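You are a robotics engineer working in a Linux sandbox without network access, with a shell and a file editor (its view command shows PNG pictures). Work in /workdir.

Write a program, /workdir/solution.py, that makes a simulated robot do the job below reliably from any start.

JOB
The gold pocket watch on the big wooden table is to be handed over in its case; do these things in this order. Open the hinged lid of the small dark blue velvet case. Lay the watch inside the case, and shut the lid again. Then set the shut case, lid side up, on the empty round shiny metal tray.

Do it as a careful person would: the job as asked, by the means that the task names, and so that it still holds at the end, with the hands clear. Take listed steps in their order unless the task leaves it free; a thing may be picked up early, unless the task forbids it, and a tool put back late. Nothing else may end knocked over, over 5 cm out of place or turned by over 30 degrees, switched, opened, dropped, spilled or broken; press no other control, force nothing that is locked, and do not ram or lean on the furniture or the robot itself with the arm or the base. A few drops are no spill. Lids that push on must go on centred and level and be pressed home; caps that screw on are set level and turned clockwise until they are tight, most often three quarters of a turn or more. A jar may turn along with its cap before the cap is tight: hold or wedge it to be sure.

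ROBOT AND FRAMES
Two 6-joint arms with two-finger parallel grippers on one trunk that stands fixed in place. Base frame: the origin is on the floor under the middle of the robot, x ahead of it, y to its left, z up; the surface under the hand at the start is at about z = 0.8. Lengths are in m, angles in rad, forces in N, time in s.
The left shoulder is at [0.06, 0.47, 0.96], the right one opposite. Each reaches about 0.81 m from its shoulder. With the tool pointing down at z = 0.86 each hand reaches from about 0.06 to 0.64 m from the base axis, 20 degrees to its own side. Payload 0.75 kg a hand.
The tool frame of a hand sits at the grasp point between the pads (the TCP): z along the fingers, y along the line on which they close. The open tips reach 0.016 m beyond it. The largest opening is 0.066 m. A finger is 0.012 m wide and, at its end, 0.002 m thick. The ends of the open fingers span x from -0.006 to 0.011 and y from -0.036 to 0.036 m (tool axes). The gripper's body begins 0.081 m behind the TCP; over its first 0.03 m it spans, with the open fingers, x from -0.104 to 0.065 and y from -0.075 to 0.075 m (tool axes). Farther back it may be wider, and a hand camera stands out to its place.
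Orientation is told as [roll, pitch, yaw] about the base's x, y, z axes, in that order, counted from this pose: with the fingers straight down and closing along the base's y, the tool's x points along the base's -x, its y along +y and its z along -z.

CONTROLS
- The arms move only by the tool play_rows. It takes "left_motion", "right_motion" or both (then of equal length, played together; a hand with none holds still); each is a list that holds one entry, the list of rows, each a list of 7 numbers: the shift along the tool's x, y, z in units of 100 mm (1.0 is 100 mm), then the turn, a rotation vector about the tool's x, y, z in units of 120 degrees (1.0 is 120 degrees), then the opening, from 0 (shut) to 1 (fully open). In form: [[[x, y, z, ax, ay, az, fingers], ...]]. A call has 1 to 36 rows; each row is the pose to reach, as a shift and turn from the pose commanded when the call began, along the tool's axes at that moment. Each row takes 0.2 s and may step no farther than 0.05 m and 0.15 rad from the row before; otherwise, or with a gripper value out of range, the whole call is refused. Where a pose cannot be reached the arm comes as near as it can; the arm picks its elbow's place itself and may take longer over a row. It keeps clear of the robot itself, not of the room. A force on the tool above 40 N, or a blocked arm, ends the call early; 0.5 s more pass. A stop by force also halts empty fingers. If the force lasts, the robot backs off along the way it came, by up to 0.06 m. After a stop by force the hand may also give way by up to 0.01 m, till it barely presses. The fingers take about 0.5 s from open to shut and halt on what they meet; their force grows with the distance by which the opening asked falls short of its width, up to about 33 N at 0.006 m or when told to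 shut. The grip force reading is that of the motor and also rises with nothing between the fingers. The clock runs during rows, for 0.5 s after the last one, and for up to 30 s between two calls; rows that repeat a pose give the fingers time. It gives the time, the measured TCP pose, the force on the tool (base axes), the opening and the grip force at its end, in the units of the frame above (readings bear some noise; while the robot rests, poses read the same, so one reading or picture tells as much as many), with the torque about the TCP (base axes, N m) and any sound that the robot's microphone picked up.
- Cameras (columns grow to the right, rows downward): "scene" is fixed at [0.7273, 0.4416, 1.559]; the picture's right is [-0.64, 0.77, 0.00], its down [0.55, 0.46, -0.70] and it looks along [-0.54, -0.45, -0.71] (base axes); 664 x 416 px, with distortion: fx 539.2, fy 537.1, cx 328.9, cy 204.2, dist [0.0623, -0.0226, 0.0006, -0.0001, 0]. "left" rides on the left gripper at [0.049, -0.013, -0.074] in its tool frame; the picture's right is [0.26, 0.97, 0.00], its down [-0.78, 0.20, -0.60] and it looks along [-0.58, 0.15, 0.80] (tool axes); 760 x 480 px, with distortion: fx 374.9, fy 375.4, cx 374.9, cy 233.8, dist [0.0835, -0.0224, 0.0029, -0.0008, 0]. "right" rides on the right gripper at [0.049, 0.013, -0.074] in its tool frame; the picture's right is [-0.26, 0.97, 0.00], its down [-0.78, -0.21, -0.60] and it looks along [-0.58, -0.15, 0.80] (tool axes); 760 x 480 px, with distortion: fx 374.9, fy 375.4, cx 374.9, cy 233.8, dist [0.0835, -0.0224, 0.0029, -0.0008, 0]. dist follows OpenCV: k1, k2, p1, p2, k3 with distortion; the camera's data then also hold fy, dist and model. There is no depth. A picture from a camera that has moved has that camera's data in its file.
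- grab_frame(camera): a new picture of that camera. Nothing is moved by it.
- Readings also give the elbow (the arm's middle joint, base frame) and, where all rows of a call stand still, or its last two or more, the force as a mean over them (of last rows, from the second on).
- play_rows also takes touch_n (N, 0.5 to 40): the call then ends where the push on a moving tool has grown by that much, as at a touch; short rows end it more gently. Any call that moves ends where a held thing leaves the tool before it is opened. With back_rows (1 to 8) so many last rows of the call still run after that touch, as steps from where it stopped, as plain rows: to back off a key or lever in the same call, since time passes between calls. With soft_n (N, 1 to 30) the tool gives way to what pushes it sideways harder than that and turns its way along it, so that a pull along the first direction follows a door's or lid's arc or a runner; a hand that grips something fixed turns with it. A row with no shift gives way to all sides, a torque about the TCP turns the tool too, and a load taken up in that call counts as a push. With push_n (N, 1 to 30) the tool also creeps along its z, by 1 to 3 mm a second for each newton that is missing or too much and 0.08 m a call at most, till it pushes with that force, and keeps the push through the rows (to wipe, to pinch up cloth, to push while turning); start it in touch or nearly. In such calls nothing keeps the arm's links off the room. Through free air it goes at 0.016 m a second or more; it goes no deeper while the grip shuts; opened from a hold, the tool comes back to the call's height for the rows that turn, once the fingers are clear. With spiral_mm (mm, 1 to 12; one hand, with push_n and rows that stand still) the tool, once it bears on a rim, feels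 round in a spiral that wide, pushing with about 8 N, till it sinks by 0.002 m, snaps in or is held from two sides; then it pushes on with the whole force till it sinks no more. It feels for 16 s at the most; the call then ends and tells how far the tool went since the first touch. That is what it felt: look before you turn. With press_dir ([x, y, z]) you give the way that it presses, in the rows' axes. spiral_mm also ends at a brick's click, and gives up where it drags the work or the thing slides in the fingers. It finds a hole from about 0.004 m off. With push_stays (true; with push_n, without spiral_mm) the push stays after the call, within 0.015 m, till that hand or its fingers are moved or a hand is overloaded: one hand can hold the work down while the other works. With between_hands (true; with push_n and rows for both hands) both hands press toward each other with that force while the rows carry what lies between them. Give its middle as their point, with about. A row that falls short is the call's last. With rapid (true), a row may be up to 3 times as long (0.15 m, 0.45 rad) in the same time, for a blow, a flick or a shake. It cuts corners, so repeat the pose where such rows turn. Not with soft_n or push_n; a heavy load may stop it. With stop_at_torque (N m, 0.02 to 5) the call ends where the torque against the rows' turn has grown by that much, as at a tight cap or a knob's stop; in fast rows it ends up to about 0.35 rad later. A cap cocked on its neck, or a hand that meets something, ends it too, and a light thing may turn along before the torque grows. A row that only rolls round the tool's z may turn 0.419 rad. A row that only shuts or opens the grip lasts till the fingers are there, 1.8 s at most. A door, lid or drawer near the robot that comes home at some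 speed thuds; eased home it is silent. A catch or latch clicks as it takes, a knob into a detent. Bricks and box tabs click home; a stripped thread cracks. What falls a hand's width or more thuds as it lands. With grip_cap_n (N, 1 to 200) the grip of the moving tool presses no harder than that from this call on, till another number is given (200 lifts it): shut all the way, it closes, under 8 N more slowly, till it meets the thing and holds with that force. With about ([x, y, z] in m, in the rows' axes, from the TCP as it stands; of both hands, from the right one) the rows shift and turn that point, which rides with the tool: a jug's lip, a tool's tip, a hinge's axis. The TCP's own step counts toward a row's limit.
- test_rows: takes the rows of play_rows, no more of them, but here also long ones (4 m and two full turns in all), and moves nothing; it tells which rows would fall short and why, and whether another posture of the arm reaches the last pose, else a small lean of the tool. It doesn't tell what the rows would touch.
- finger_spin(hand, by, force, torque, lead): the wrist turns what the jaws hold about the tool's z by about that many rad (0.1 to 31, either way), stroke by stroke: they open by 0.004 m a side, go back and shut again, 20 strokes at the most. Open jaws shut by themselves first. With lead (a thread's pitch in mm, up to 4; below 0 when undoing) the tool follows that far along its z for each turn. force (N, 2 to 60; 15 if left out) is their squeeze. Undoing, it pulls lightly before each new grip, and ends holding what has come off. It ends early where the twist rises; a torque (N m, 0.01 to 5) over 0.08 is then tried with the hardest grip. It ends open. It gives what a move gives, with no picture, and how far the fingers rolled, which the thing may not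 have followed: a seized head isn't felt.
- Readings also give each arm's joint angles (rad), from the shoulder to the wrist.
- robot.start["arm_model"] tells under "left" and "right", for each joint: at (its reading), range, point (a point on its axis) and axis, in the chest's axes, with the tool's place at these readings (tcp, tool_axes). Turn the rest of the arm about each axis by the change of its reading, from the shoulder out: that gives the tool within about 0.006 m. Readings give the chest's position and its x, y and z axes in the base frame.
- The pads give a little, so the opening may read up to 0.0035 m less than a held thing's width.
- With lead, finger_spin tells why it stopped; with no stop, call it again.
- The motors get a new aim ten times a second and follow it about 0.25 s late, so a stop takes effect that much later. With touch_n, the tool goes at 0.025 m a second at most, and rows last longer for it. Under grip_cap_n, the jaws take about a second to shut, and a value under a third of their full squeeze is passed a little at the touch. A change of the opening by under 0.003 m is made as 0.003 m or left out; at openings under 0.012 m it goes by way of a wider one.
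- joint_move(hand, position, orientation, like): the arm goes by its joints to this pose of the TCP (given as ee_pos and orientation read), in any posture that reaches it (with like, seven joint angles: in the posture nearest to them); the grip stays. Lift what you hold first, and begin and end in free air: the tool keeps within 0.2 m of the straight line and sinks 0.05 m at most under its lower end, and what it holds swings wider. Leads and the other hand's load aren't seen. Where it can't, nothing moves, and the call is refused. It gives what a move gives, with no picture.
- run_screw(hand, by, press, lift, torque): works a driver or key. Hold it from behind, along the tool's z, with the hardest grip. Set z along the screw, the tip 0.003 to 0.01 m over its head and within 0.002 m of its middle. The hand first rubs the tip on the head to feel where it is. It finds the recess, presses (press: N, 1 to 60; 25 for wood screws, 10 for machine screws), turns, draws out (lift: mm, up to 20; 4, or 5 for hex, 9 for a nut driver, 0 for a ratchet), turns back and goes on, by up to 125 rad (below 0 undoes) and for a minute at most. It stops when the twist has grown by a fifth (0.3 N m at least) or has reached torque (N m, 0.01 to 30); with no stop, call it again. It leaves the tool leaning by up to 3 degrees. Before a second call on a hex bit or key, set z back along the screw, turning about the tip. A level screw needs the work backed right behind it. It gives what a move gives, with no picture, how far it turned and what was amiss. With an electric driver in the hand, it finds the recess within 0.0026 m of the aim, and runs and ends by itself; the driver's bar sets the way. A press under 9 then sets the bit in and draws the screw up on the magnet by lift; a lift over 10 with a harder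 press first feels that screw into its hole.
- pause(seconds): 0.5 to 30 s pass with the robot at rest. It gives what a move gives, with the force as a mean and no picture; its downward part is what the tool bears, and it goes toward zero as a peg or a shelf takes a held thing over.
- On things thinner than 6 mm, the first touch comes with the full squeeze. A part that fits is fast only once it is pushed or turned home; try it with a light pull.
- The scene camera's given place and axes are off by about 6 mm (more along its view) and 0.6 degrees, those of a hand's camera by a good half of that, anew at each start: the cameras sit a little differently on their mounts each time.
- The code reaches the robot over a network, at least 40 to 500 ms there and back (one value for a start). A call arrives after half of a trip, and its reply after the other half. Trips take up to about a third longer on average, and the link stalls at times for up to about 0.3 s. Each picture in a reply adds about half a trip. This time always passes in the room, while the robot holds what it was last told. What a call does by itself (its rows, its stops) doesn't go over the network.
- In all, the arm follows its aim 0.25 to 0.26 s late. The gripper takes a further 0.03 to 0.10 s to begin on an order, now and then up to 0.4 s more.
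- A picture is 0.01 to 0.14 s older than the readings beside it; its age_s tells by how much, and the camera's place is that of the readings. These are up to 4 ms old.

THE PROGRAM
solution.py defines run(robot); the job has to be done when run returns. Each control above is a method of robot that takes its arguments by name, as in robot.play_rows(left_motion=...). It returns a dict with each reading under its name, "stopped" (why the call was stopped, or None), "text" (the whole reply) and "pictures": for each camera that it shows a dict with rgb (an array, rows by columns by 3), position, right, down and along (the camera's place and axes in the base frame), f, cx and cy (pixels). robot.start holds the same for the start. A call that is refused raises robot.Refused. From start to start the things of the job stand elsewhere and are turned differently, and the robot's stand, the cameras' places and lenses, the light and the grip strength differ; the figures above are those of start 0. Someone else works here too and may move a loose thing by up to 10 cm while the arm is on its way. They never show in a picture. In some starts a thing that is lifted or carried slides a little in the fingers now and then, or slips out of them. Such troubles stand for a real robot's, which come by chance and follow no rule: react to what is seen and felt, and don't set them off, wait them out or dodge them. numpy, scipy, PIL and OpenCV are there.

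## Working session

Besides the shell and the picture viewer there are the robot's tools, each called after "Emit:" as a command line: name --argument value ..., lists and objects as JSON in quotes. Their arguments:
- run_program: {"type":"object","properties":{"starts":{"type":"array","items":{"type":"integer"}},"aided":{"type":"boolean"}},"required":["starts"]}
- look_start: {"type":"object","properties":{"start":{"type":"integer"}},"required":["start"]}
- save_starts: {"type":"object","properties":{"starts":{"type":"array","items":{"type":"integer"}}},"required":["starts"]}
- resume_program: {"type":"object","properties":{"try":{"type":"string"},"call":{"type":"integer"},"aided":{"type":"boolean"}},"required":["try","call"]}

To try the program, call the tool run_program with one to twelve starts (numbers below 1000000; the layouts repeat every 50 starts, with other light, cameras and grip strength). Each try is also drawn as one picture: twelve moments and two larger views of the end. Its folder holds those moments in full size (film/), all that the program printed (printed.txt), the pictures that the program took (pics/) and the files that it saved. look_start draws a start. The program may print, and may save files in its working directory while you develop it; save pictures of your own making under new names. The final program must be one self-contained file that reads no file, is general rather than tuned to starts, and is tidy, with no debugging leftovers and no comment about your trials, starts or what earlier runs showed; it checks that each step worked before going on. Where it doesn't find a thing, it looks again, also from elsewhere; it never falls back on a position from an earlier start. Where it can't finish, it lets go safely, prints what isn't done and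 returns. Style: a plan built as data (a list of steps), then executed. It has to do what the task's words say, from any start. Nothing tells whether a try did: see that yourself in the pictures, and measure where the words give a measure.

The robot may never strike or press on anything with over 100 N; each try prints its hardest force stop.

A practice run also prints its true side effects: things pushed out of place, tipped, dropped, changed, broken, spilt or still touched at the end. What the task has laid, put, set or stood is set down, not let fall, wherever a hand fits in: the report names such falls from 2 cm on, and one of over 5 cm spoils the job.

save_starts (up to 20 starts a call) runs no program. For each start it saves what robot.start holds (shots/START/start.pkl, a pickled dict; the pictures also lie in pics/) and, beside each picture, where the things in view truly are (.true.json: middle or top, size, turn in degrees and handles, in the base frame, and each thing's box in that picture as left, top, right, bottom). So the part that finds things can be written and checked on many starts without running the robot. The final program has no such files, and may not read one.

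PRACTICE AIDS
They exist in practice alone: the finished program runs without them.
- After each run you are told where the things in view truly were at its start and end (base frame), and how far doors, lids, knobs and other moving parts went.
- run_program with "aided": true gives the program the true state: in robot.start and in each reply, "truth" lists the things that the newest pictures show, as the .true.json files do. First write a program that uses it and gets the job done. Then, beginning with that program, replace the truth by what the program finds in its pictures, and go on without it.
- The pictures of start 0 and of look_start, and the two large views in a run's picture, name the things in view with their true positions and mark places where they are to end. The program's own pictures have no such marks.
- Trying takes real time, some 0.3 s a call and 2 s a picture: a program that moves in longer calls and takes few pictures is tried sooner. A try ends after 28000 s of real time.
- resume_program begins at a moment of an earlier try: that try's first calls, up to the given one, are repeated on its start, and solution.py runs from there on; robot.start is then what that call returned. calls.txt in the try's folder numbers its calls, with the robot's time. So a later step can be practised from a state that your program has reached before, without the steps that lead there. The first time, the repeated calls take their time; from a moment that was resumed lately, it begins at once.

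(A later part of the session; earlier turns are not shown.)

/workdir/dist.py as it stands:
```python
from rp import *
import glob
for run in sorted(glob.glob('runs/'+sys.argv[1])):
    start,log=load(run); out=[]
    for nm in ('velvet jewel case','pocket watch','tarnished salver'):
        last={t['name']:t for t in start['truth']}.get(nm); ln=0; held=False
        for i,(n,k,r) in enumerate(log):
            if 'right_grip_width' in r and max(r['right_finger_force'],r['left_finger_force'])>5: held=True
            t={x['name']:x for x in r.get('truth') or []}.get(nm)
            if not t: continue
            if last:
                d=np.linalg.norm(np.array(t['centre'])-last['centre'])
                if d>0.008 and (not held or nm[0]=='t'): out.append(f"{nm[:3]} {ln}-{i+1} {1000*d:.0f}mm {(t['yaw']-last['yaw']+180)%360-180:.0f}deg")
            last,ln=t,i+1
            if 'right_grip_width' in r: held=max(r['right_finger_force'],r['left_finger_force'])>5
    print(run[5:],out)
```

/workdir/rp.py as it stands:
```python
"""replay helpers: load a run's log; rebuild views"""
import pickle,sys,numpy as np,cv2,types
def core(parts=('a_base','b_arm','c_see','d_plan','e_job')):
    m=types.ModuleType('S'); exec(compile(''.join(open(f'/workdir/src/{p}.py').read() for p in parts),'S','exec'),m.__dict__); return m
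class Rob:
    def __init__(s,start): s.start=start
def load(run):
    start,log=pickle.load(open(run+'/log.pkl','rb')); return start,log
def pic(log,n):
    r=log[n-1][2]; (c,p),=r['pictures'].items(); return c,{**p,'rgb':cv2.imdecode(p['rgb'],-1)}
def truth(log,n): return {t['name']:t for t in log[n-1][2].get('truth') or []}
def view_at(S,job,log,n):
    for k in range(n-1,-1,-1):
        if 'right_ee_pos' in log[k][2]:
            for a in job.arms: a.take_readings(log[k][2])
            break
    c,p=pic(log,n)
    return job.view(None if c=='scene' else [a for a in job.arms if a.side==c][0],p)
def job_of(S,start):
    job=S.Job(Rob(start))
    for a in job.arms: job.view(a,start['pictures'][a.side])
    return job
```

Emit:
run_program --starts '[33,34,35,36,37,38,39,15,30,21,50,51]' --aided true

```text
start 33: the program ran to its end; ended at 244 s after 169 calls; force stops 0; side effects: none; picture: runs/015_start33/film.png
truly, at the start (base frame, m): jewel case lid middle [0.415, -0.179, 0.829], turned to -0.0 degrees (shut 0.0, open 100.0); pocket watch middle [0.313, 0.018, 0.806], turned 43.0 degrees; jewel case inside top [0.415, -0.179, 0.806], turned -16.0 degrees; velvet jewel case middle [0.415, -0.179, 0.811], turned -16.0 degrees; tarnished salver middle [0.393, 0.204, 0.808], turned -100.0 degrees; napkin ring middle [0.32, -0.4, 0.813], turned 90.0 degrees; walnut middle [0.594, -0.009, 0.82], turned -45.0 degrees; leather coaster middle [0.575, -0.21, 0.803], turned 90.0 degrees; juice glass middle [0.6, 0.13, 0.843], turned 90.0 degrees; walnut middle [0.594, -0.051, 0.82], turned 50.0 degrees; leather coaster middle [0.575, -0.31, 0.803], turned 90.0 degrees; walnut middle [0.63, 0.012, 0.82], turned -78.0 degrees; nut dish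 middle [0.63, -0.03, 0.81], turned 90.0 degrees; walnut middle [0.63, -0.072, 0.82], turned 102.0 degrees; leather coaster middle [0.575, -0.41, 0.803], turned 90.0 degrees; walnut middle [0.666, -0.009, 0.82], turned -130.0 degrees
truly, at the end (base frame, m): jewel case lid middle [0.391, 0.204, 0.833], turned to -0.0 degrees (shut 0.0, open 100.0); jewel case inside top [0.391, 0.204, 0.81], turned 0.0 degrees; velvet jewel case middle [0.391, 0.204, 0.815], turned 0.0 degrees; tarnished salver middle [0.393, 0.204, 0.808], turned -100.0 degrees; napkin ring middle [0.32, -0.4, 0.813], turned 90.0 degrees; lighter trigger middle [0.565, -0.592, 0.823], slid to -0.0 (shut 0.0, open 0.005); candle lighter middle [0.565, -0.62, 0.81], turned -90.0 degrees; leather coaster middle [0.575, -0.41, 0.803], turned 90.0 degrees; orange half middle [0.596, 0.33, 0.826], turned 90.0 degrees; leather coaster middle [0.575, -0.31, 0.803], turned 90.0 degrees
truly, parts that move: jewel case lid turns from 0 (shut) to 100 (open) degrees: -0 at the start, -0 to 95.8 on the way, -0 at the end; lighter trigger slides from 0 (shut) to 5 (open) mm: -0 at the start, -0 to -0 on the way, -0 at the end
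Done: the watch is in its shut case on the tray.
calls 169 t 243 real 745 near (0.077, 'napkin ring')

start 34: the program ran to its end; ended at 215 s after 126 calls; force stops 0; side effects: none; picture: runs/015_start34/film.png
truly, at the start (base frame, m): jewel case lid middle [0.444, -0.273, 0.829], turned to -0.0 degrees (shut 0.0, open 100.0); pocket watch middle [0.439, -0.16, 0.806], turned 170.0 degrees; jewel case inside top [0.444, -0.273, 0.806], turned -43.0 degrees; velvet jewel case middle [0.444, -0.273, 0.811], turned -43.0 degrees; tarnished salver middle [0.384, 0.042, 0.808], turned 145.0 degrees; napkin ring middle [0.37, -0.4, 0.813], turned 90.0 degrees; walnut middle [0.644, -0.009, 0.82], turned -45.0 degrees; walnut middle [0.644, -0.051, 0.82], turned 50.0 degrees; juice glass middle [0.65, 0.13, 0.843], turned 90.0 degrees; leather coaster middle [0.625, -0.41, 0.803], turned 90.0 degrees; leather coaster middle [0.625, -0.31, 0.803], turned 90.0 degrees; leather coaster middle [0.625, -0.21, 0.803], turned 90.0 degrees; walnut middle [0.68, 0.012, 0.82], turned -78.0 degrees; walnut middle [0.68, -0.072, 0.82], turned 102.0 degrees; nut dish middle [0.68, -0.03, 0.81], turned 90.0 degrees
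truly, at the end (base frame, m): jewel case lid middle [0.385, 0.041, 0.833], turned to -0.0 degrees (shut 0.0, open 100.0); jewel case inside top [0.385, 0.041, 0.81], turned 45.0 degrees; velvet jewel case middle [0.385, 0.041, 0.815], turned 45.0 degrees; tarnished salver middle [0.384, 0.042, 0.808], turned 145.0 degrees; napkin ring middle [0.37, -0.4, 0.813], turned 90.0 degrees; lighter trigger middle [0.615, -0.592, 0.823], slid to -0.0 (shut 0.0, open 0.005); candle lighter middle [0.615, -0.62, 0.81], turned -90.0 degrees; leather coaster middle [0.625, -0.41, 0.803], turned 90.0 degrees
truly, parts that move: jewel case lid turns from 0 (shut) to 100 (open) degrees: -0 at the start, -0 to 96.8 on the way, -0 at the end; lighter trigger slides from 0 (shut) to 5 (open) mm: -0 at the start, -0 to -0 on the way, -0 at the end
open the lid: the case is not as it was
Done: the watch is in its shut case on the tray.
calls 126 t 214 real 715 near (0.022, 'napkin ring')

start 35: the program ran to its end; ended at 287 s after 186 calls; force stops 0; side effects: none; picture: runs/015_start35/film.png
truly, at the start (base frame, m): jewel case lid middle [0.414, -0.109, 0.829], turned to -0.0 degrees (shut 0.0, open 100.0); pocket watch middle [0.288, -0.129, 0.806], turned -175.0 degrees; jewel case inside top [0.414, -0.109, 0.806], turned -161.0 degrees; velvet jewel case middle [0.414, -0.109, 0.811], turned -161.0 degrees; tarnished salver middle [0.332, 0.221, 0.808], turned 16.0 degrees; juice glass middle [0.6, 0.13, 0.843], turned 90.0 degrees; walnut middle [0.594, -0.009, 0.82], turned -45.0 degrees; walnut middle [0.594, -0.051, 0.82], turned 50.0 degrees; walnut middle [0.63, 0.012, 0.82], turned -78.0 degrees; nut dish middle [0.63, -0.03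, 0.81], turned 90.0 degrees; walnut middle [0.63, -0.072, 0.82], turned 102.0 degrees; napkin ring middle [0.32, -0.4, 0.813], turned 90.0 degrees; walnut middle [0.666, -0.009, 0.82], turned -130.0 degrees; walnut middle [0.666, -0.051, 0.82], turned 135.0 degrees; leather coaster middle [0.575, -0.21, 0.803], turned 90.0 degrees; orange half middle [0.63, 0.27, 0.826], turned 90.0 degrees
truly, at the end (base frame, m): jewel case lid middle [0.337, 0.222, 0.833], turned to -0.0 degrees (shut 0.0, open 100.0); jewel case inside top [0.337, 0.222, 0.81], turned -164.0 degrees; velvet jewel case middle [0.337, 0.222, 0.815], turned -164.0 degrees; tarnished salver middle [0.332, 0.221, 0.808], turned 16.0 degrees; napkin ring middle [0.32, -0.4, 0.813], turned 90.0 degrees; lighter trigger middle [0.565, -0.592, 0.823], slid to -0.0 (shut 0.0, open 0.005); candle lighter middle [0.565, -0.62, 0.81], turned -90.0 degrees; leather coaster middle [0.575, -0.41, 0.803], turned 90.0 degrees; orange half middle [0.596, 0.33, 0.826], turned 90.0 degrees; leather coaster middle [0.575, -0.31, 0.803], turned 90.0 degrees; water jug middle [0.64, 0.67, 0.905], turned -70.0 degrees
truly, parts that move: jewel case lid turns from 0 (shut) to 100 (open) degrees: -0 at the start, -0 to 96.9 on the way, -0 at the end; lighter trigger slides from 0 (shut) to 5 (open) mm: -0 at the start, -0 to -0 on the way, -0 at the end
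open the lid: the case does not show where it was
Done: the watch is in its shut case on the tray.
calls 186 t 286 real 908 near (0.095, 'leather coaster')

start 36: the program ran to its end; ended at 306 s after 169 calls; force stops 0; side effects: none; picture: runs/015_start36/film.png
truly, at the start (base frame, m): jewel case lid middle [0.339, -0.165, 0.829], turned to -0.0 degrees (shut 0.0, open 100.0); pocket watch middle [0.418, 0.036, 0.806], turned 38.0 degrees; jewel case inside top [0.339, -0.165, 0.806], turned -146.0 degrees; velvet jewel case middle [0.339, -0.165, 0.811], turned -146.0 degrees; tarnished salver middle [0.346, 0.307, 0.808], turned -132.0 degrees; napkin ring middle [0.32, -0.35, 0.813], turned 90.0 degrees; leather coaster middle [0.575, -0.26, 0.803], turned 90.0 degrees; leather coaster middle [0.575, -0.16, 0.803], turned 90.0 degrees; juice glass middle [0.6, 0.18, 0.843], turned 90.0 degrees; walnut middle [0.594, 0.041, 0.82], turned -45.0 degrees; leather coaster middle [0.575, -0.36, 0.803], turned 90.0 degrees; walnut middle [0.594, -0.001, 0.82], turned 50.0 degrees; walnut middle [0.63, 0.062, 0.82], turned -78.0 degrees; nut dish middle [0.63, 0.02, 0.81], turned 90.0 degrees; walnut middle [0.63, -0.022, 0.82], turned 102.0 degrees; walnut middle [0.666, 0.041, 0.82], turned -130.0 degrees
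truly, at the end (base frame, m): jewel case lid middle [0.347, 0.307, 0.833], turned to -0.0 degrees (shut 0.0, open 100.0); jewel case inside top [0.347, 0.307, 0.81], turned -104.0 degrees; velvet jewel case middle [0.347, 0.307, 0.815], turned -104.0 degrees; tarnished salver middle [0.346, 0.307, 0.808], turned -132.0 degrees; napkin ring middle [0.32, -0.35, 0.813], turned 90.0 degrees; lighter trigger middle [0.565, -0.542, 0.823], slid to -0.0 (shut 0.0, open 0.005); candle lighter middle [0.565, -0.57, 0.81], turned -90.0 degrees; leather coaster middle [0.575, -0.36, 0.803], turned 90.0 degrees; leather coaster middle [0.575, -0.26, 0.803], turned 90.0 degrees; side plate middle [0.63, 0.36, 0.81], turned 90.0 degrees
truly, parts that move: jewel case lid turns from 0 (shut) to 100 (open) degrees: -0 at the start, -0 to 100 on the way, -0 at the end; lighter trigger slides from 0 (shut) to 5 (open) mm: -0 at the start, -0 to -0 on the way, -0 at the end
open the lid: the case does not show where it was
Done: the watch is in its shut case on the tray.
calls 169 t 305 real 927 near (0.059, 'juice glass')

start 37: the program ran to its end; ended at 273 s after 183 calls; force stops 0; side effects: none; picture: runs/015_start37/film.png
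truly, at the start (base frame, m): jewel case lid middle [0.492, -0.141, 0.829], turned to -0.0 degrees (shut 0.0, open 100.0); pocket watch middle [0.403, -0.13, 0.806], turned -134.0 degrees; jewel case inside top [0.492, -0.141, 0.806], turned -100.0 degrees; velvet jewel case middle [0.492, -0.141, 0.811], turned -100.0 degrees; tarnished salver middle [0.349, 0.076, 0.808], turned -2.0 degrees; juice glass middle [0.6, 0.08, 0.843], turned 90.0 degrees; walnut middle [0.594, -0.059, 0.82], turned -45.0 degrees; walnut middle [0.594, -0.101, 0.82], turned 50.0 degrees; walnut middle [0.63, -0.038, 0.82], turned -78.0 degrees; orange half middle [0.63, 0.22, 0.826], turned 90.0 degrees; orange half middle [0.596, 0.28, 0.826], turned 90.0 degrees; nut dish middle [0.63, -0.08, 0.81], turned 90.0 degrees; napkin ring middle [0.32, -0.45, 0.813], turned 90.0 degrees; side plate middle [0.63, 0.26, 0.81], turned 90.0 degrees; walnut middle [0.63, -0.122, 0.82], turned 102.0 degrees; walnut middle [0.666, -0.059, 0.82], turned -130.0 degrees
truly, at the end (base frame, m): jewel case lid middle [0.353, 0.077, 0.833], turned to -0.0 degrees (shut 0.0, open 100.0); pocket watch middle [0.353, 0.076, 0.816], turned -59.0 degrees; jewel case inside top [0.353, 0.077, 0.81], turned -120.0 degrees; velvet jewel case middle [0.353, 0.077, 0.815], turned -120.0 degrees; tarnished salver middle [0.349, 0.076, 0.808], turned -2.0 degrees; napkin ring middle [0.32, -0.45, 0.813], turned 90.0 degrees; leather coaster middle [0.575, -0.46, 0.803], turned 90.0 degrees; leather coaster middle [0.575, -0.36, 0.803], turned 90.0 degrees; lighter trigger middle [0.565, -0.642, 0.823], slid to -0.0 (shut 0.0, open 0.005); candle lighter middle [0.565, -0.67, 0.81], turned -90.0 degrees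; water jug middle [0.64, 0.62, 0.905], turned -70.0 degrees; orange half middle [0.596, 0.28, 0.826], turned 90.0 degrees; leather coaster middle [0.58, -0.258, 0.803], turned 90.0 degrees
truly, parts that move: jewel case lid turns from 0 (shut) to 100 (open) degrees: -0 at the start, -0 to 95.7 on the way, -0 at the end; lighter trigger slides from 0 (shut) to 5 (open) mm: -0 at the start, -0 to -0 on the way, -0 at the end
Done: the watch is in its shut case on the tray.
calls 183 t 273 real 948 near (0.017, 'leather coaster')

start 38: the program ran to its end; ended at 259 s after 151 calls; force stops 0; side effects: none; picture: runs/015_start38/film.png
truly, at the start (base frame, m): jewel case lid middle [0.334, -0.169, 0.829], turned to -0.0 degrees (shut 0.0, open 100.0); pocket watch middle [0.411, -0.014, 0.806], turned 52.0 degrees; jewel case inside top [0.334, -0.169, 0.806], turned 17.0 degrees; velvet jewel case middle [0.334, -0.169, 0.811], turned 17.0 degrees; tarnished salver middle [0.401, 0.192, 0.808], turned -7.0 degrees; napkin ring middle [0.32, -0.4, 0.813], turned 90.0 degrees; walnut middle [0.594, -0.009, 0.82], turned -45.0 degrees; juice glass middle [0.6, 0.13, 0.843], turned 90.0 degrees; walnut middle [0.594, -0.051, 0.82], turned 50.0 degrees; walnut middle [0.63, 0.012, 0.82], turned -78.0 degrees; nut dish middle [0.63, -0.03, 0.81], turned 90.0 degrees; walnut middle [0.63, -0.072, 0.82], turned 102.0 degrees; walnut middle [0.666, -0.009, 0.82], turned -130.0 degrees; leather coaster middle [0.575, -0.31, 0.803], turned 90.0 degrees; leather coaster middle [0.575, -0.21, 0.803], turned 90.0 degrees; walnut middle [0.666, -0.051, 0.82], turned 135.0 degrees
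truly, at the end (base frame, m): jewel case lid middle [0.402, 0.192, 0.833], turned to -0.0 degrees (shut 0.0, open 100.0); jewel case inside top [0.402, 0.192, 0.81], turned 0.0 degrees; velvet jewel case middle [0.402, 0.192, 0.815], turned 0.0 degrees; tarnished salver middle [0.401, 0.192, 0.808], turned -7.0 degrees; napkin ring middle [0.32, -0.4, 0.813], turned 90.0 degrees; lighter trigger middle [0.565, -0.592, 0.823], slid to -0.0 (shut 0.0, open 0.005); candle lighter middle [0.565, -0.62, 0.81], turned -90.0 degrees; leather coaster middle [0.575, -0.41, 0.803], turned 90.0 degrees; leather coaster middle [0.575, -0.31, 0.803], turned 90.0 degrees
truly, parts that move: jewel case lid turns from 0 (shut) to 100 (open) degrees: -0 at the start, -0 to 100 on the way, -0 at the end; lighter trigger slides from 0 (shut) to 5 (open) mm: -0 at the start, -0 to -0 on the way, -0 at the end
Done: the watch is in its shut case on the tray.
calls 151 t 258 real 810 near (0.08, 'napkin ring')

start 39: the program ran to its end; ended at 266 s after 147 calls; force stops 0; side effects: none; picture: runs/015_start39/film.png
truly, at the start (base frame, m): jewel case lid middle [0.437, -0.289, 0.829], turned to -0.0 degrees (shut 0.0, open 100.0); pocket watch middle [0.25, -0.118, 0.806], turned -169.0 degrees; jewel case inside top [0.437, -0.289, 0.806], turned 83.0 degrees; velvet jewel case middle [0.437, -0.289, 0.811], turned 83.0 degrees; tarnished salver middle [0.375, 0.171, 0.808], turned -122.0 degrees; napkin ring middle [0.32, -0.45, 0.813], turned 90.0 degrees; walnut middle [0.594, -0.059, 0.82], turned -45.0 degrees; juice glass middle [0.6, 0.08, 0.843], turned 90.0 degrees; walnut middle [0.594, -0.101, 0.82], turned 50.0 degrees; leather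 coaster middle [0.575, -0.36, 0.803], turned 90.0 degrees; leather coaster middle [0.575, -0.46, 0.803], turned 90.0 degrees; walnut middle [0.63, -0.038, 0.82], turned -78.0 degrees; leather coaster middle [0.575, -0.26, 0.803], turned 90.0 degrees; nut dish middle [0.63, -0.08, 0.81], turned 90.0 degrees; walnut middle [0.63, -0.122, 0.82], turned 102.0 degrees; walnut middle [0.666, -0.059, 0.82], turned -130.0 degrees
truly, at the end (base frame, m): jewel case lid middle [0.367, 0.164, 0.833], turned to -0.0 degrees (shut 0.0, open 100.0); jewel case inside top [0.367, 0.164, 0.81], turned -119.0 degrees; velvet jewel case middle [0.367, 0.164, 0.815], turned -119.0 degrees; tarnished salver middle [0.375, 0.171, 0.808], turned -122.0 degrees; napkin ring middle [0.32, -0.45, 0.813], turned 90.0 degrees; leather coaster middle [0.575, -0.46, 0.803], turned 90.0 degrees; lighter trigger middle [0.565, -0.642, 0.823], slid to -0.0 (shut 0.0, open 0.005); candle lighter middle [0.565, -0.67, 0.81], turned -90.0 degrees; leather coaster middle [0.575, -0.36, 0.803], turned 90.0 degrees; water jug middle [0.64, 0.62, 0.905], turned -70.0 degrees; orange half middle [0.596, 0.28, 0.826], turned 90.0 degrees; leather coaster middle [0.575, -0.26, 0.803], turned 90.0 degrees
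truly, parts that move: jewel case lid turns from 0 (shut) to 100 (open) degrees: -0 at the start, -0 to 96.3 on the way, -0 at the end; lighter trigger slides from 0 (shut) to 5 (open) mm: -0 at the start, -0 to -0 on the way, -0 at the end
Done: the watch is in its shut case on the tray.
calls 147 t 265 real 859 near (0.064, 'leather coaster')

start 15: the program ran to its end; ended at 226 s after 165 calls; force stops 0; side effects: none; picture: runs/015_start15/film.png
truly, at the start (base frame, m): jewel case lid middle [0.538, -0.142, 0.829], turned to -0.0 degrees (shut 0.0, open 100.0); pocket watch middle [0.416, -0.185, 0.806], turned -116.0 degrees; jewel case inside top [0.538, -0.142, 0.806], turned 83.0 degrees; velvet jewel case middle [0.538, -0.142, 0.811], turned 83.0 degrees; tarnished salver middle [0.432, 0.217, 0.808], turned -49.0 degrees; juice glass middle [0.65, 0.08, 0.843], turned 90.0 degrees; walnut middle [0.644, -0.059, 0.82], turned -45.0 degrees; walnut middle [0.644, -0.101, 0.82], turned 50.0 degrees; walnut middle [0.68, -0.038, 0.82], turned -78.0 degrees; nut dish middle [0.68, -0.08, 0.81], turned 90.0 degrees; orange half middle [0.68, 0.22, 0.826], turned 90.0 degrees; napkin ring middle [0.37, -0.45, 0.813], turned 90.0 degrees; orange half middle [0.646, 0.28, 0.826], turned 90.0 degrees; walnut middle [0.68, -0.122, 0.82], turned 102.0 degrees; walnut middle [0.716, -0.059, 0.82], turned -130.0 degrees; side plate middle [0.68, 0.26, 0.81], turned 90.0 degrees
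truly, at the end (base frame, m): jewel case lid middle [0.434, 0.217, 0.833], turned to -0.0 degrees (shut 0.0, open 100.0); jewel case inside top [0.434, 0.217, 0.81], turned 15.0 degrees; velvet jewel case middle [0.434, 0.217, 0.815], turned 15.0 degrees; tarnished salver middle [0.432, 0.217, 0.808], turned -49.0 degrees; napkin ring middle [0.37, -0.45, 0.813], turned 90.0 degrees; leather coaster middle [0.625, -0.46, 0.803], turned 90.0 degrees; leather coaster middle [0.625, -0.36, 0.803], turned 90.0 degrees; lighter trigger middle [0.615, -0.642, 0.823], slid to -0.0 (shut 0.0, open 0.005); candle lighter middle [0.615, -0.67, 0.81], turned -90.0 degrees
truly, parts that move: jewel case lid turns from 0 (shut) to 100 (open) degrees: -0 at the start, -0 to 100 on the way, -0 at the end; lighter trigger slides from 0 (shut) to 5 (open) mm: -0 at the start, -0 to -0 on the way, -0 at the end
Done: the watch is in its shut case on the tray.
calls 165 t 226 real 754 near (0.049, 'nut dish')

start 30: the program ran to its end; ended at 211 s after 151 calls; force stops 0; side effects: none; picture: runs/015_start30/film.png
truly, at the start (base frame, m): jewel case lid middle [0.38, -0.259, 0.829], turned to -0.0 degrees (shut 0.0, open 100.0); pocket watch middle [0.414, -0.059, 0.806], turned 128.0 degrees; jewel case inside top [0.38, -0.259, 0.806], turned -14.0 degrees; velvet jewel case middle [0.38, -0.259, 0.811], turned -14.0 degrees; tarnished salver middle [0.412, 0.188, 0.808], turned -172.0 degrees; napkin ring middle [0.32, -0.4, 0.813], turned 90.0 degrees; walnut middle [0.594, -0.009, 0.82], turned -45.0 degrees; walnut middle [0.594, -0.051, 0.82], turned 50.0 degrees; juice glass middle [0.6, 0.13, 0.843], turned 90.0 degrees; leather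 coaster middle [0.575, -0.31, 0.803], turned 90.0 degrees; leather coaster middle [0.575, -0.41, 0.803], turned 90.0 degrees; walnut middle [0.63, 0.012, 0.82], turned -78.0 degrees; leather coaster middle [0.575, -0.21, 0.803], turned 90.0 degrees; walnut middle [0.63, -0.072, 0.82], turned 102.0 degrees; nut dish middle [0.63, -0.03, 0.81], turned 90.0 degrees; walnut middle [0.666, -0.009, 0.82], turned -130.0 degrees
truly, at the end (base frame, m): jewel case lid middle [0.413, 0.191, 0.833], turned to -0.0 degrees (shut 0.0, open 100.0); jewel case inside top [0.413, 0.191, 0.81], turned 0.0 degrees; velvet jewel case middle [0.413, 0.191, 0.815], turned 0.0 degrees; tarnished salver middle [0.412, 0.188, 0.808], turned -172.0 degrees; napkin ring middle [0.32, -0.4, 0.813], turned 90.0 degrees; lighter trigger middle [0.565, -0.592, 0.823], slid to -0.0 (shut 0.0, open 0.005); candle lighter middle [0.565, -0.62, 0.81], turned -90.0 degrees; leather coaster middle [0.575, -0.41, 0.803], turned 90.0 degrees; leather coaster middle [0.575, -0.31, 0.803], turned 90.0 degrees
truly, parts that move: jewel case lid turns from 0 (shut) to 100 (open) degrees: -0 at the start, -0 to 97 on the way, -0 at the end; lighter trigger slides from 0 (shut) to 5 (open) mm: -0 at the start, -0 to -0 on the way, -0 at the end
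Done: the watch is in its shut case on the tray.
calls 151 t 211 real 677 near (0.05, 'napkin ring')

start 21: the program ran to its end; ended at 295 s after 183 calls; force stops 0; side effects: none; picture: runs/015_start21/film.png
truly, at the start (base frame, m): jewel case lid middle [0.466, -0.254, 0.829], turned to -0.0 degrees (shut 0.0, open 100.0); pocket watch middle [0.335, -0.004, 0.806], turned 145.0 degrees; jewel case inside top [0.466, -0.254, 0.806], turned 73.0 degrees; velvet jewel case middle [0.466, -0.254, 0.811], turned 73.0 degrees; tarnished salver middle [0.379, 0.205, 0.808], turned 15.0 degrees; napkin ring middle [0.32, -0.4, 0.813], turned 90.0 degrees; walnut middle [0.594, -0.009, 0.82], turned -45.0 degrees; juice glass middle [0.6, 0.13, 0.843], turned 90.0 degrees; walnut middle [0.594, -0.051, 0.82], turned 50.0 degrees; walnut middle [0.63, 0.012, 0.82], turned -78.0 degrees; nut dish middle [0.63, -0.03, 0.81], turned 90.0 degrees; walnut middle [0.63, -0.072, 0.82], turned 102.0 degrees; leather coaster middle [0.575, -0.41, 0.803], turned 90.0 degrees; leather coaster middle [0.575, -0.31, 0.803], turned 90.0 degrees; walnut middle [0.666, -0.009, 0.82], turned -130.0 degrees; walnut middle [0.666, -0.051, 0.82], turned 135.0 degrees
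truly, at the end (base frame, m): jewel case lid middle [0.387, 0.2, 0.833], turned to -0.0 degrees (shut 0.0, open 100.0); jewel case inside top [0.387, 0.2, 0.81], turned 91.0 degrees; velvet jewel case middle [0.387, 0.2, 0.815], turned 91.0 degrees; tarnished salver middle [0.379, 0.205, 0.808], turned 15.0 degrees; napkin ring middle [0.32, -0.4, 0.813], turned 90.0 degrees; lighter trigger middle [0.565, -0.592, 0.823], slid to -0.0 (shut 0.0, open 0.005); candle lighter middle [0.565, -0.62, 0.81], turned -90.0 degrees; leather coaster middle [0.575, -0.41, 0.803], turned 90.0 degrees; orange half middle [0.596, 0.33, 0.826], turned 90.0 degrees; leather coaster middle [0.575, -0.31, 0.803], turned 90.0 degrees
truly, parts that move: jewel case lid turns from 0 (shut) to 100 (open) degrees: -0 at the start, -0 to 100 on the way, -0 at the end; lighter trigger slides from 0 (shut) to 5 (open) mm: -0 at the start, -0 to -0 on the way, -0 at the end
shut the lid: the fingers did not take the tab
Done: the watch is in its shut case on the tray.
calls 183 t 294 real 925 near (0.035, 'leather coaster')

start 50: the program ran to its end; ended at 209 s after 155 calls; force stops 0; side effects: none; picture: runs/015_start50/film.png
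truly, at the start (base frame, m): jewel case lid middle [0.387, -0.225, 0.829], turned to -0.0 degrees (shut 0.0, open 100.0); pocket watch middle [0.274, 0.072, 0.806], turned -106.0 degrees; jewel case inside top [0.387, -0.225, 0.806], turned 86.0 degrees; velvet jewel case middle [0.387, -0.225, 0.811], turned 86.0 degrees; tarnished salver middle [0.353, 0.26, 0.808], turned -49.0 degrees; napkin ring middle [0.32, -0.35, 0.813], turned 90.0 degrees; leather coaster middle [0.575, -0.26, 0.803], turned 90.0 degrees; leather coaster middle [0.575, -0.16, 0.803], turned 90.0 degrees; leather coaster middle [0.575, -0.36, 0.803], turned 90.0 degrees; walnut middle [0.594, 0.041, 0.82], turned -45.0 degrees; walnut middle [0.594, -0.001, 0.82], turned 50.0 degrees; juice glass middle [0.6, 0.18, 0.843], turned 90.0 degrees; walnut middle [0.63, 0.062, 0.82], turned -78.0 degrees; walnut middle [0.63, -0.022, 0.82], turned 102.0 degrees; nut dish middle [0.63, 0.02, 0.81], turned 90.0 degrees; walnut middle [0.666, 0.041, 0.82], turned -130.0 degrees
truly, at the end (base frame, m): jewel case lid middle [0.354, 0.261, 0.833], turned to -0.0 degrees (shut 0.0, open 100.0); jewel case inside top [0.353, 0.261, 0.81], turned 91.0 degrees; velvet jewel case middle [0.353, 0.261, 0.815], turned 91.0 degrees; tarnished salver middle [0.353, 0.26, 0.808], turned -48.0 degrees; napkin ring middle [0.32, -0.35, 0.813], turned 90.0 degrees; lighter trigger middle [0.565, -0.542, 0.823], slid to -0.0 (shut 0.0, open 0.005); candle lighter middle [0.565, -0.57, 0.81], turned -90.0 degrees; leather coaster middle [0.575, -0.36, 0.803], turned 90.0 degrees; leather coaster middle [0.575, -0.26, 0.803], turned 90.0 degrees
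truly, parts that move: jewel case lid turns from 0 (shut) to 100 (open) degrees: -0 at the start, -0 to 95.6 on the way, -0 at the end; lighter trigger slides from 0 (shut) to 5 (open) mm: -0 at the start, -0 to -0 on the way, -0 at the end
Done: the watch is in its shut case on the tray.
calls 155 t 209 real 637 near (0.071, 'leather coaster')

start 51: the program ran to its end; ended at 201 s after 115 calls; force stops 0; side effects: none; picture: runs/015_start51/film.png
truly, at the start (base frame, m): jewel case lid middle [0.433, -0.337, 0.829], turned to -0.0 degrees (shut 0.0, open 100.0); pocket watch middle [0.246, -0.112, 0.806], turned 11.0 degrees; jewel case inside top [0.433, -0.337, 0.806], turned -107.0 degrees; velvet jewel case middle [0.433, -0.337, 0.811], turned -107.0 degrees; tarnished salver middle [0.362, 0.102, 0.808], turned 120.0 degrees; napkin ring middle [0.32, -0.45, 0.813], turned 90.0 degrees; walnut middle [0.594, -0.059, 0.82], turned -45.0 degrees; walnut middle [0.594, -0.101, 0.82], turned 50.0 degrees; juice glass middle [0.6, 0.08, 0.843], turned 90.0 degrees; leather coaster middle [0.575, -0.46, 0.803], turned 90.0 degrees; walnut middle [0.63, -0.038, 0.82], turned -78.0 degrees; lighter trigger middle [0.565, -0.642, 0.823], slid to -0.0 (shut 0.0, open 0.005); candle lighter middle [0.565, -0.67, 0.81], turned -90.0 degrees; nut dish middle [0.63, -0.08, 0.81], turned 90.0 degrees; walnut middle [0.63, -0.122, 0.82], turned 102.0 degrees; leather coaster middle [0.575, -0.36, 0.803], turned 90.0 degrees
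truly, at the end (base frame, m): jewel case lid middle [0.363, 0.101, 0.833], turned to -0.0 degrees (shut 0.0, open 100.0); pocket watch middle [0.361, 0.1, 0.816], turned -2.0 degrees; jewel case inside top [0.363, 0.101, 0.81], turned -121.0 degrees; velvet jewel case middle [0.363, 0.101, 0.815], turned -121.0 degrees; tarnished salver middle [0.362, 0.102, 0.808], turned 120.0 degrees; napkin ring middle [0.32, -0.45, 0.813], turned 90.0 degrees; leather coaster middle [0.575, -0.46, 0.803], turned 90.0 degrees; leather coaster middle [0.575, -0.36, 0.803], turned 90.0 degrees; lighter trigger middle [0.565, -0.642, 0.823], slid to -0.0 (shut 0.0, open 0.005); candle lighter middle [0.565, -0.67, 0.81], turned -90.0 degrees; orange half middle [0.596, 0.28, 0.826], turned 90.0 degrees; leather coaster middle [0.575, -0.26, 0.803], turned 90.0 degrees
truly, parts that move: jewel case lid turns from 0 (shut) to 100 (open) degrees: -0 at the start, -0 to 97.4 on the way, -0 at the end; lighter trigger slides from 0 (shut) to 5 (open) mm: -0 at the start, -0 to -0 on the way, -0 at the end
Done: the watch is in its shut case on the tray.
calls 115 t 200 real 615 near (0.047, 'napkin ring')
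```

```bash
cd /workdir; cp -r src old/src_015; python3 audit.py 015; python3 dist.py '015_*'; grep -n "did not take" -B14 -A3 runs/015_start21/trace.txt | cut -c1-230
```

```text
015_15 cR wR cR cL  F26 |  | low 149lc.70 152lc.40 155lc.40 158lc.40 | tilt 119c4 146c4
015_21 cR wR cR cL  F22 | 99:the fingers did not take the tab | low 176lc.70 183sc.67 | tilt 
015_30 wR cR cL  F23 |  | low  | tilt 
015_33 cR wR cR cL  F28 | 9:case ERR-10.7 9.8 -0.0 -0.2; 11:case ERR-11.8 8.6 -0.0 -0.3; 13:case ERR-11.9 8.3 -0.0 -0.3; 15:case ERR-11.7 8.1 -0.0 -0.4; 17:case ERR-11.9 8.4 -0.2 -0.3; 21:case ERR-11.7 9.2 0.5 -0.3; 23:case ERR-11.3 9.0 -0.6 -0.2; 25:case ERR-11.8 9.1 -0.0 0.1; 28:case ERR-11.7 9.1 0.0 0.1; 31:case ERR-11.8 9.2 0.0 -0.5; 33:case ERR-12.0 9.2 0.0 -0.5; 35:case ERR-12.1 9.2 0.0 -0.3; 37:case ERR-12.2 9.3 0.0 -0.5; 39:case ERR-12.7 9.5 0.0 -0.5; 43:case ERR-13.7 7.6 0.0 0.4; 45:case ERR-13.2 8.2 0.0 0.1; 47:case ERR-13.1 8.0 0.0 0.1; 49:case ERR-13.3 8.3 0.0 -0.0; 51:case ERR-13.1 8.0 0.0 -0.4; 55:case ERR-13.5 8.0 0.0 -0.2; 58:watch ERR-13.6 7.5 0.0 0.1; 60:watch ERR-13.7 7.5 0.0 -0.5; 62:watch ERR-13.9 7.8 0.0 -0.7; 64:watch ERR-13.6 7.6 0.0 -0.3; 66:watch ERR-13.9 7.6 0.0 -0.3; 68:watch ERR-14.3 7.5 0.0 -1.3; 70:watch ERR-14.0 7.9 -0.4 -1.4; 73:case ERR-13.2 8.5 -0.0 -0.5; 75:watch ERR-13.5 7.8 0.2 -0.1; 75:case ERR-13.2 8.3 -0.0 -0.6; 77:watch ERR-13.4 8.2 -0.1 -1.2; 77:case ERR-12.9 8.2 -0.0 -0.7; 79:watch ERR-14.2 8.3 -0.0 -1.5; 79:case ERR-13.2 8.2 -0.0 -0.6; 81:watch ERR-13.2 8.3 -0.5 -1.3; 81:case ERR-13.1 8.2 -0.0 -0.6; 83:watch ERR-13.6 7.9 0.1 -1.4; 83:case ERR-13.1 8.3 -0.0 -0.6; 86:watch ERR-13.6 7.6 0.1 -0.8; 88:case ERR-13.1 8.5 -0.0 -0.7; 88:watch ERR-13.7 7.9 -0.0 -0.9; 90:case ERR-13.2 8.2 -0.0 -0.4; 92:case ERR-13.2 8.3 -0.0 -0.3; 94:case ERR-13.1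 8.1 -0.0 -0.3; 96:case ERR-13.6 7.7 -0.0 -0.1; 100:case ERR-12.4 8.1 -0.0 0.1; 102:case ERR-12.9 7.8 -0.0 0.3; 104:case ERR-12.9 7.9 -0.0 0.3; 106:case ERR-12.5 8.2 -0.0 -0.1; 110:case ERR-11.6 8.3 -0.0 0.0; 114:case ERR-12.5 8.0 -0.0 0.0; 116:case ERR-12.4 8.1 -0.0 -0.1; 118:case ERR-12.4 8.2 -0.0 -0.1; 120:case ERR-12.3 8.2 -0.0 -0.2; 122:case ERR-13.0 8.3 -0.2 -0.6; 124:case ERR-12.8 7.7 0.3 -0.5; 127:case ERR-13.8 7.7 0.0 0.0; 129:case ERR-13.7 7.3 -0.2 -0.1; 131:case ERR-13.1 8.2 -0.3 -0.0; 134:case ERR-13.3 8.0 -0.0 0.1; 139:case ERR-13.0 7.9 -0.0 0.3 | low  | tilt 
015_34 cR wR cR  F25 | 13:the case is not as it was | low 116rc.73 119rc.66 | tilt 
015_35 cR cR wR cR cL  F27 | 13:the case does not show where it was | low 13rcF.95 179lc.70 186sc.60 | tilt 174c5
015_36 wL cR cL  F35 | 16:the case does not show where it was | low 16rcF1.00 60lw.70 62lw.68 64lw.67 169sc.72 | tilt 
015_37 cR wR cR  F26 |  | low 170rc.70 173rc.70 176rc.70 183sc.69 | tilt 29c4 32c4 35c4 37c4 39c4 41c4 43c4 47c4 49c4 51c4 53c4 57c4 58c4 71c4 73c4 75c4 77c4 79c5 81w4 81c5 83w4 83c5 85w4 85c5 87w4 87c4 90w4 92c4 92w4 94c4 96c4 98c5 102c4 104c4 106c4 108c4 112c4 114c4 116c4 118c4 120c4 122c4 124c4 128c4 130c4 132c4 134c4 136c4 138c4 140c4 144c4 146c4 148c4 150c4 152c4 154c4 156c4
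015_38 wR cR cL  F26 |  | low  | tilt 
015_39 cR wR cR  F30 |  | low 132rc.72 134rc.60 137rc.60 140rc.58 144rc.69 147sc.68 | tilt 
015_50 wR cR cL  F26 |  | low 28rc.53 142lc.72 145lc.64 148lc.64 152lc.74 | tilt 61w5 65w20 67w20 69w20
015_51 wR cR  F27 |  | low 105rc.67 108rc.63 112rc.74 115sc.72 | tilt 103c5
015_start15 []
015_start21 []
015_start30 []
015_start33 []
015_start34 ['vel 11-12 61mm 0deg', 'vel 12-13 27mm -1deg']
015_start35 ['vel 11-12 60mm -5deg', 'vel 12-13 38mm 2deg']
015_start36 ['vel 14-15 95mm 3deg']
015_start37 []
015_start38 []
015_start39 []
015_start50 []
015_start51 []
124- 89   138 look_into_case 
125- 90   140  > right [400.7 -215.1 865.8][-20.4 5.7] miss[-0.4 0.9 0.9] q[2.5 -1.4 -1.0 -0.6 1.2 6.0] F[ 0.1 -1.1 -8.2]
126- 91   140  look right True 0.99/0.72/0.6 case [396.5 -214.4 799.9] tilt[0.0 -0.1] yaw[-20.3] lid[99.4] ERR[3.5 -5.5 -0.1] [-0.3] ttilt 0 tlid 99.4
127- 91   140  look right True 0.99/1.00/0.1 watch [396.6 -212.4 805.8] tilt[-1.0 0.2] yaw[-80.2] ERR[3.7 -5.3 -0.2] [-0.2] ttilt 0
128- 91   140 swing_lid 
129- 91   140  close_in right case   
130- 92   143   > right [350.2 -198.9 904.9][-20.7 -21.7] miss[0.5 -1.5 0.6] q[-3.4 -0.6 -1.8 2.0 6.2 -0.7] F[ 5.9  5.3 -5.3]
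131- 93   143   look right True 0.99/0.55/1.1 case [396.6 -214.5 799.9] tilt[0.0 -0.0] yaw[-20.3] lid[99.1] ERR[3.6 -5.5 -0.1] [-0.3] ttilt 0 tlid 99.4
132- 94   146   > right [350.3 -198.1 903.8][-20.4 -21.4] miss[0.1 -0.7 -0.6] q[-1.7 0.2 1.7 0.7 -1.1 0.3] F[-8.1 -7.7  0.2]
133- 95   146   look right True 0.97/0.55/0.6 case [396.5 -214.4 799.9] tilt[0.0 -0.0] yaw[-20.3] lid[99.1] ERR[3.5 -5.4 -0.1] [-0.3] ttilt 0 tlid 99.4
134- 96   148   > right [358.0 -199.7 883.9][-20.4 -21.7] miss[0.2 0.5 -0.1] q[2.5 0.9 0.3 -6.4 -1.3 9.3] F[0.5 4.6 7.9]
135- 97   148   look right True 1.00/0.49/0.7 case [396.4 -214.3 799.9] tilt[0.0 -0.1] yaw[-20.3] lid[99.0] ERR[3.4 -5.3 -0.1] [-0.3] ttilt 0 tlid 99.4
136- 98   155  grip (0.0, 10) -> 19.4 f 8.7
137- 99   157  grip (0.0, 10) -> 19.1 f 7.8
138:## shut the lid: the fingers did not take the tab
139- 99   157 recover 
140-100   158  grip (0.0311,) -> 31.0 f 0.5
141-101   160  > right [361.0 -200.9 918.7][-20.6 -10.7] miss[1.3 -0.4 -1.0] q[-3.6 2.5 0.1 0.8 -4.4 -4.7] F[-0.8 -0.2 -9. ]
```

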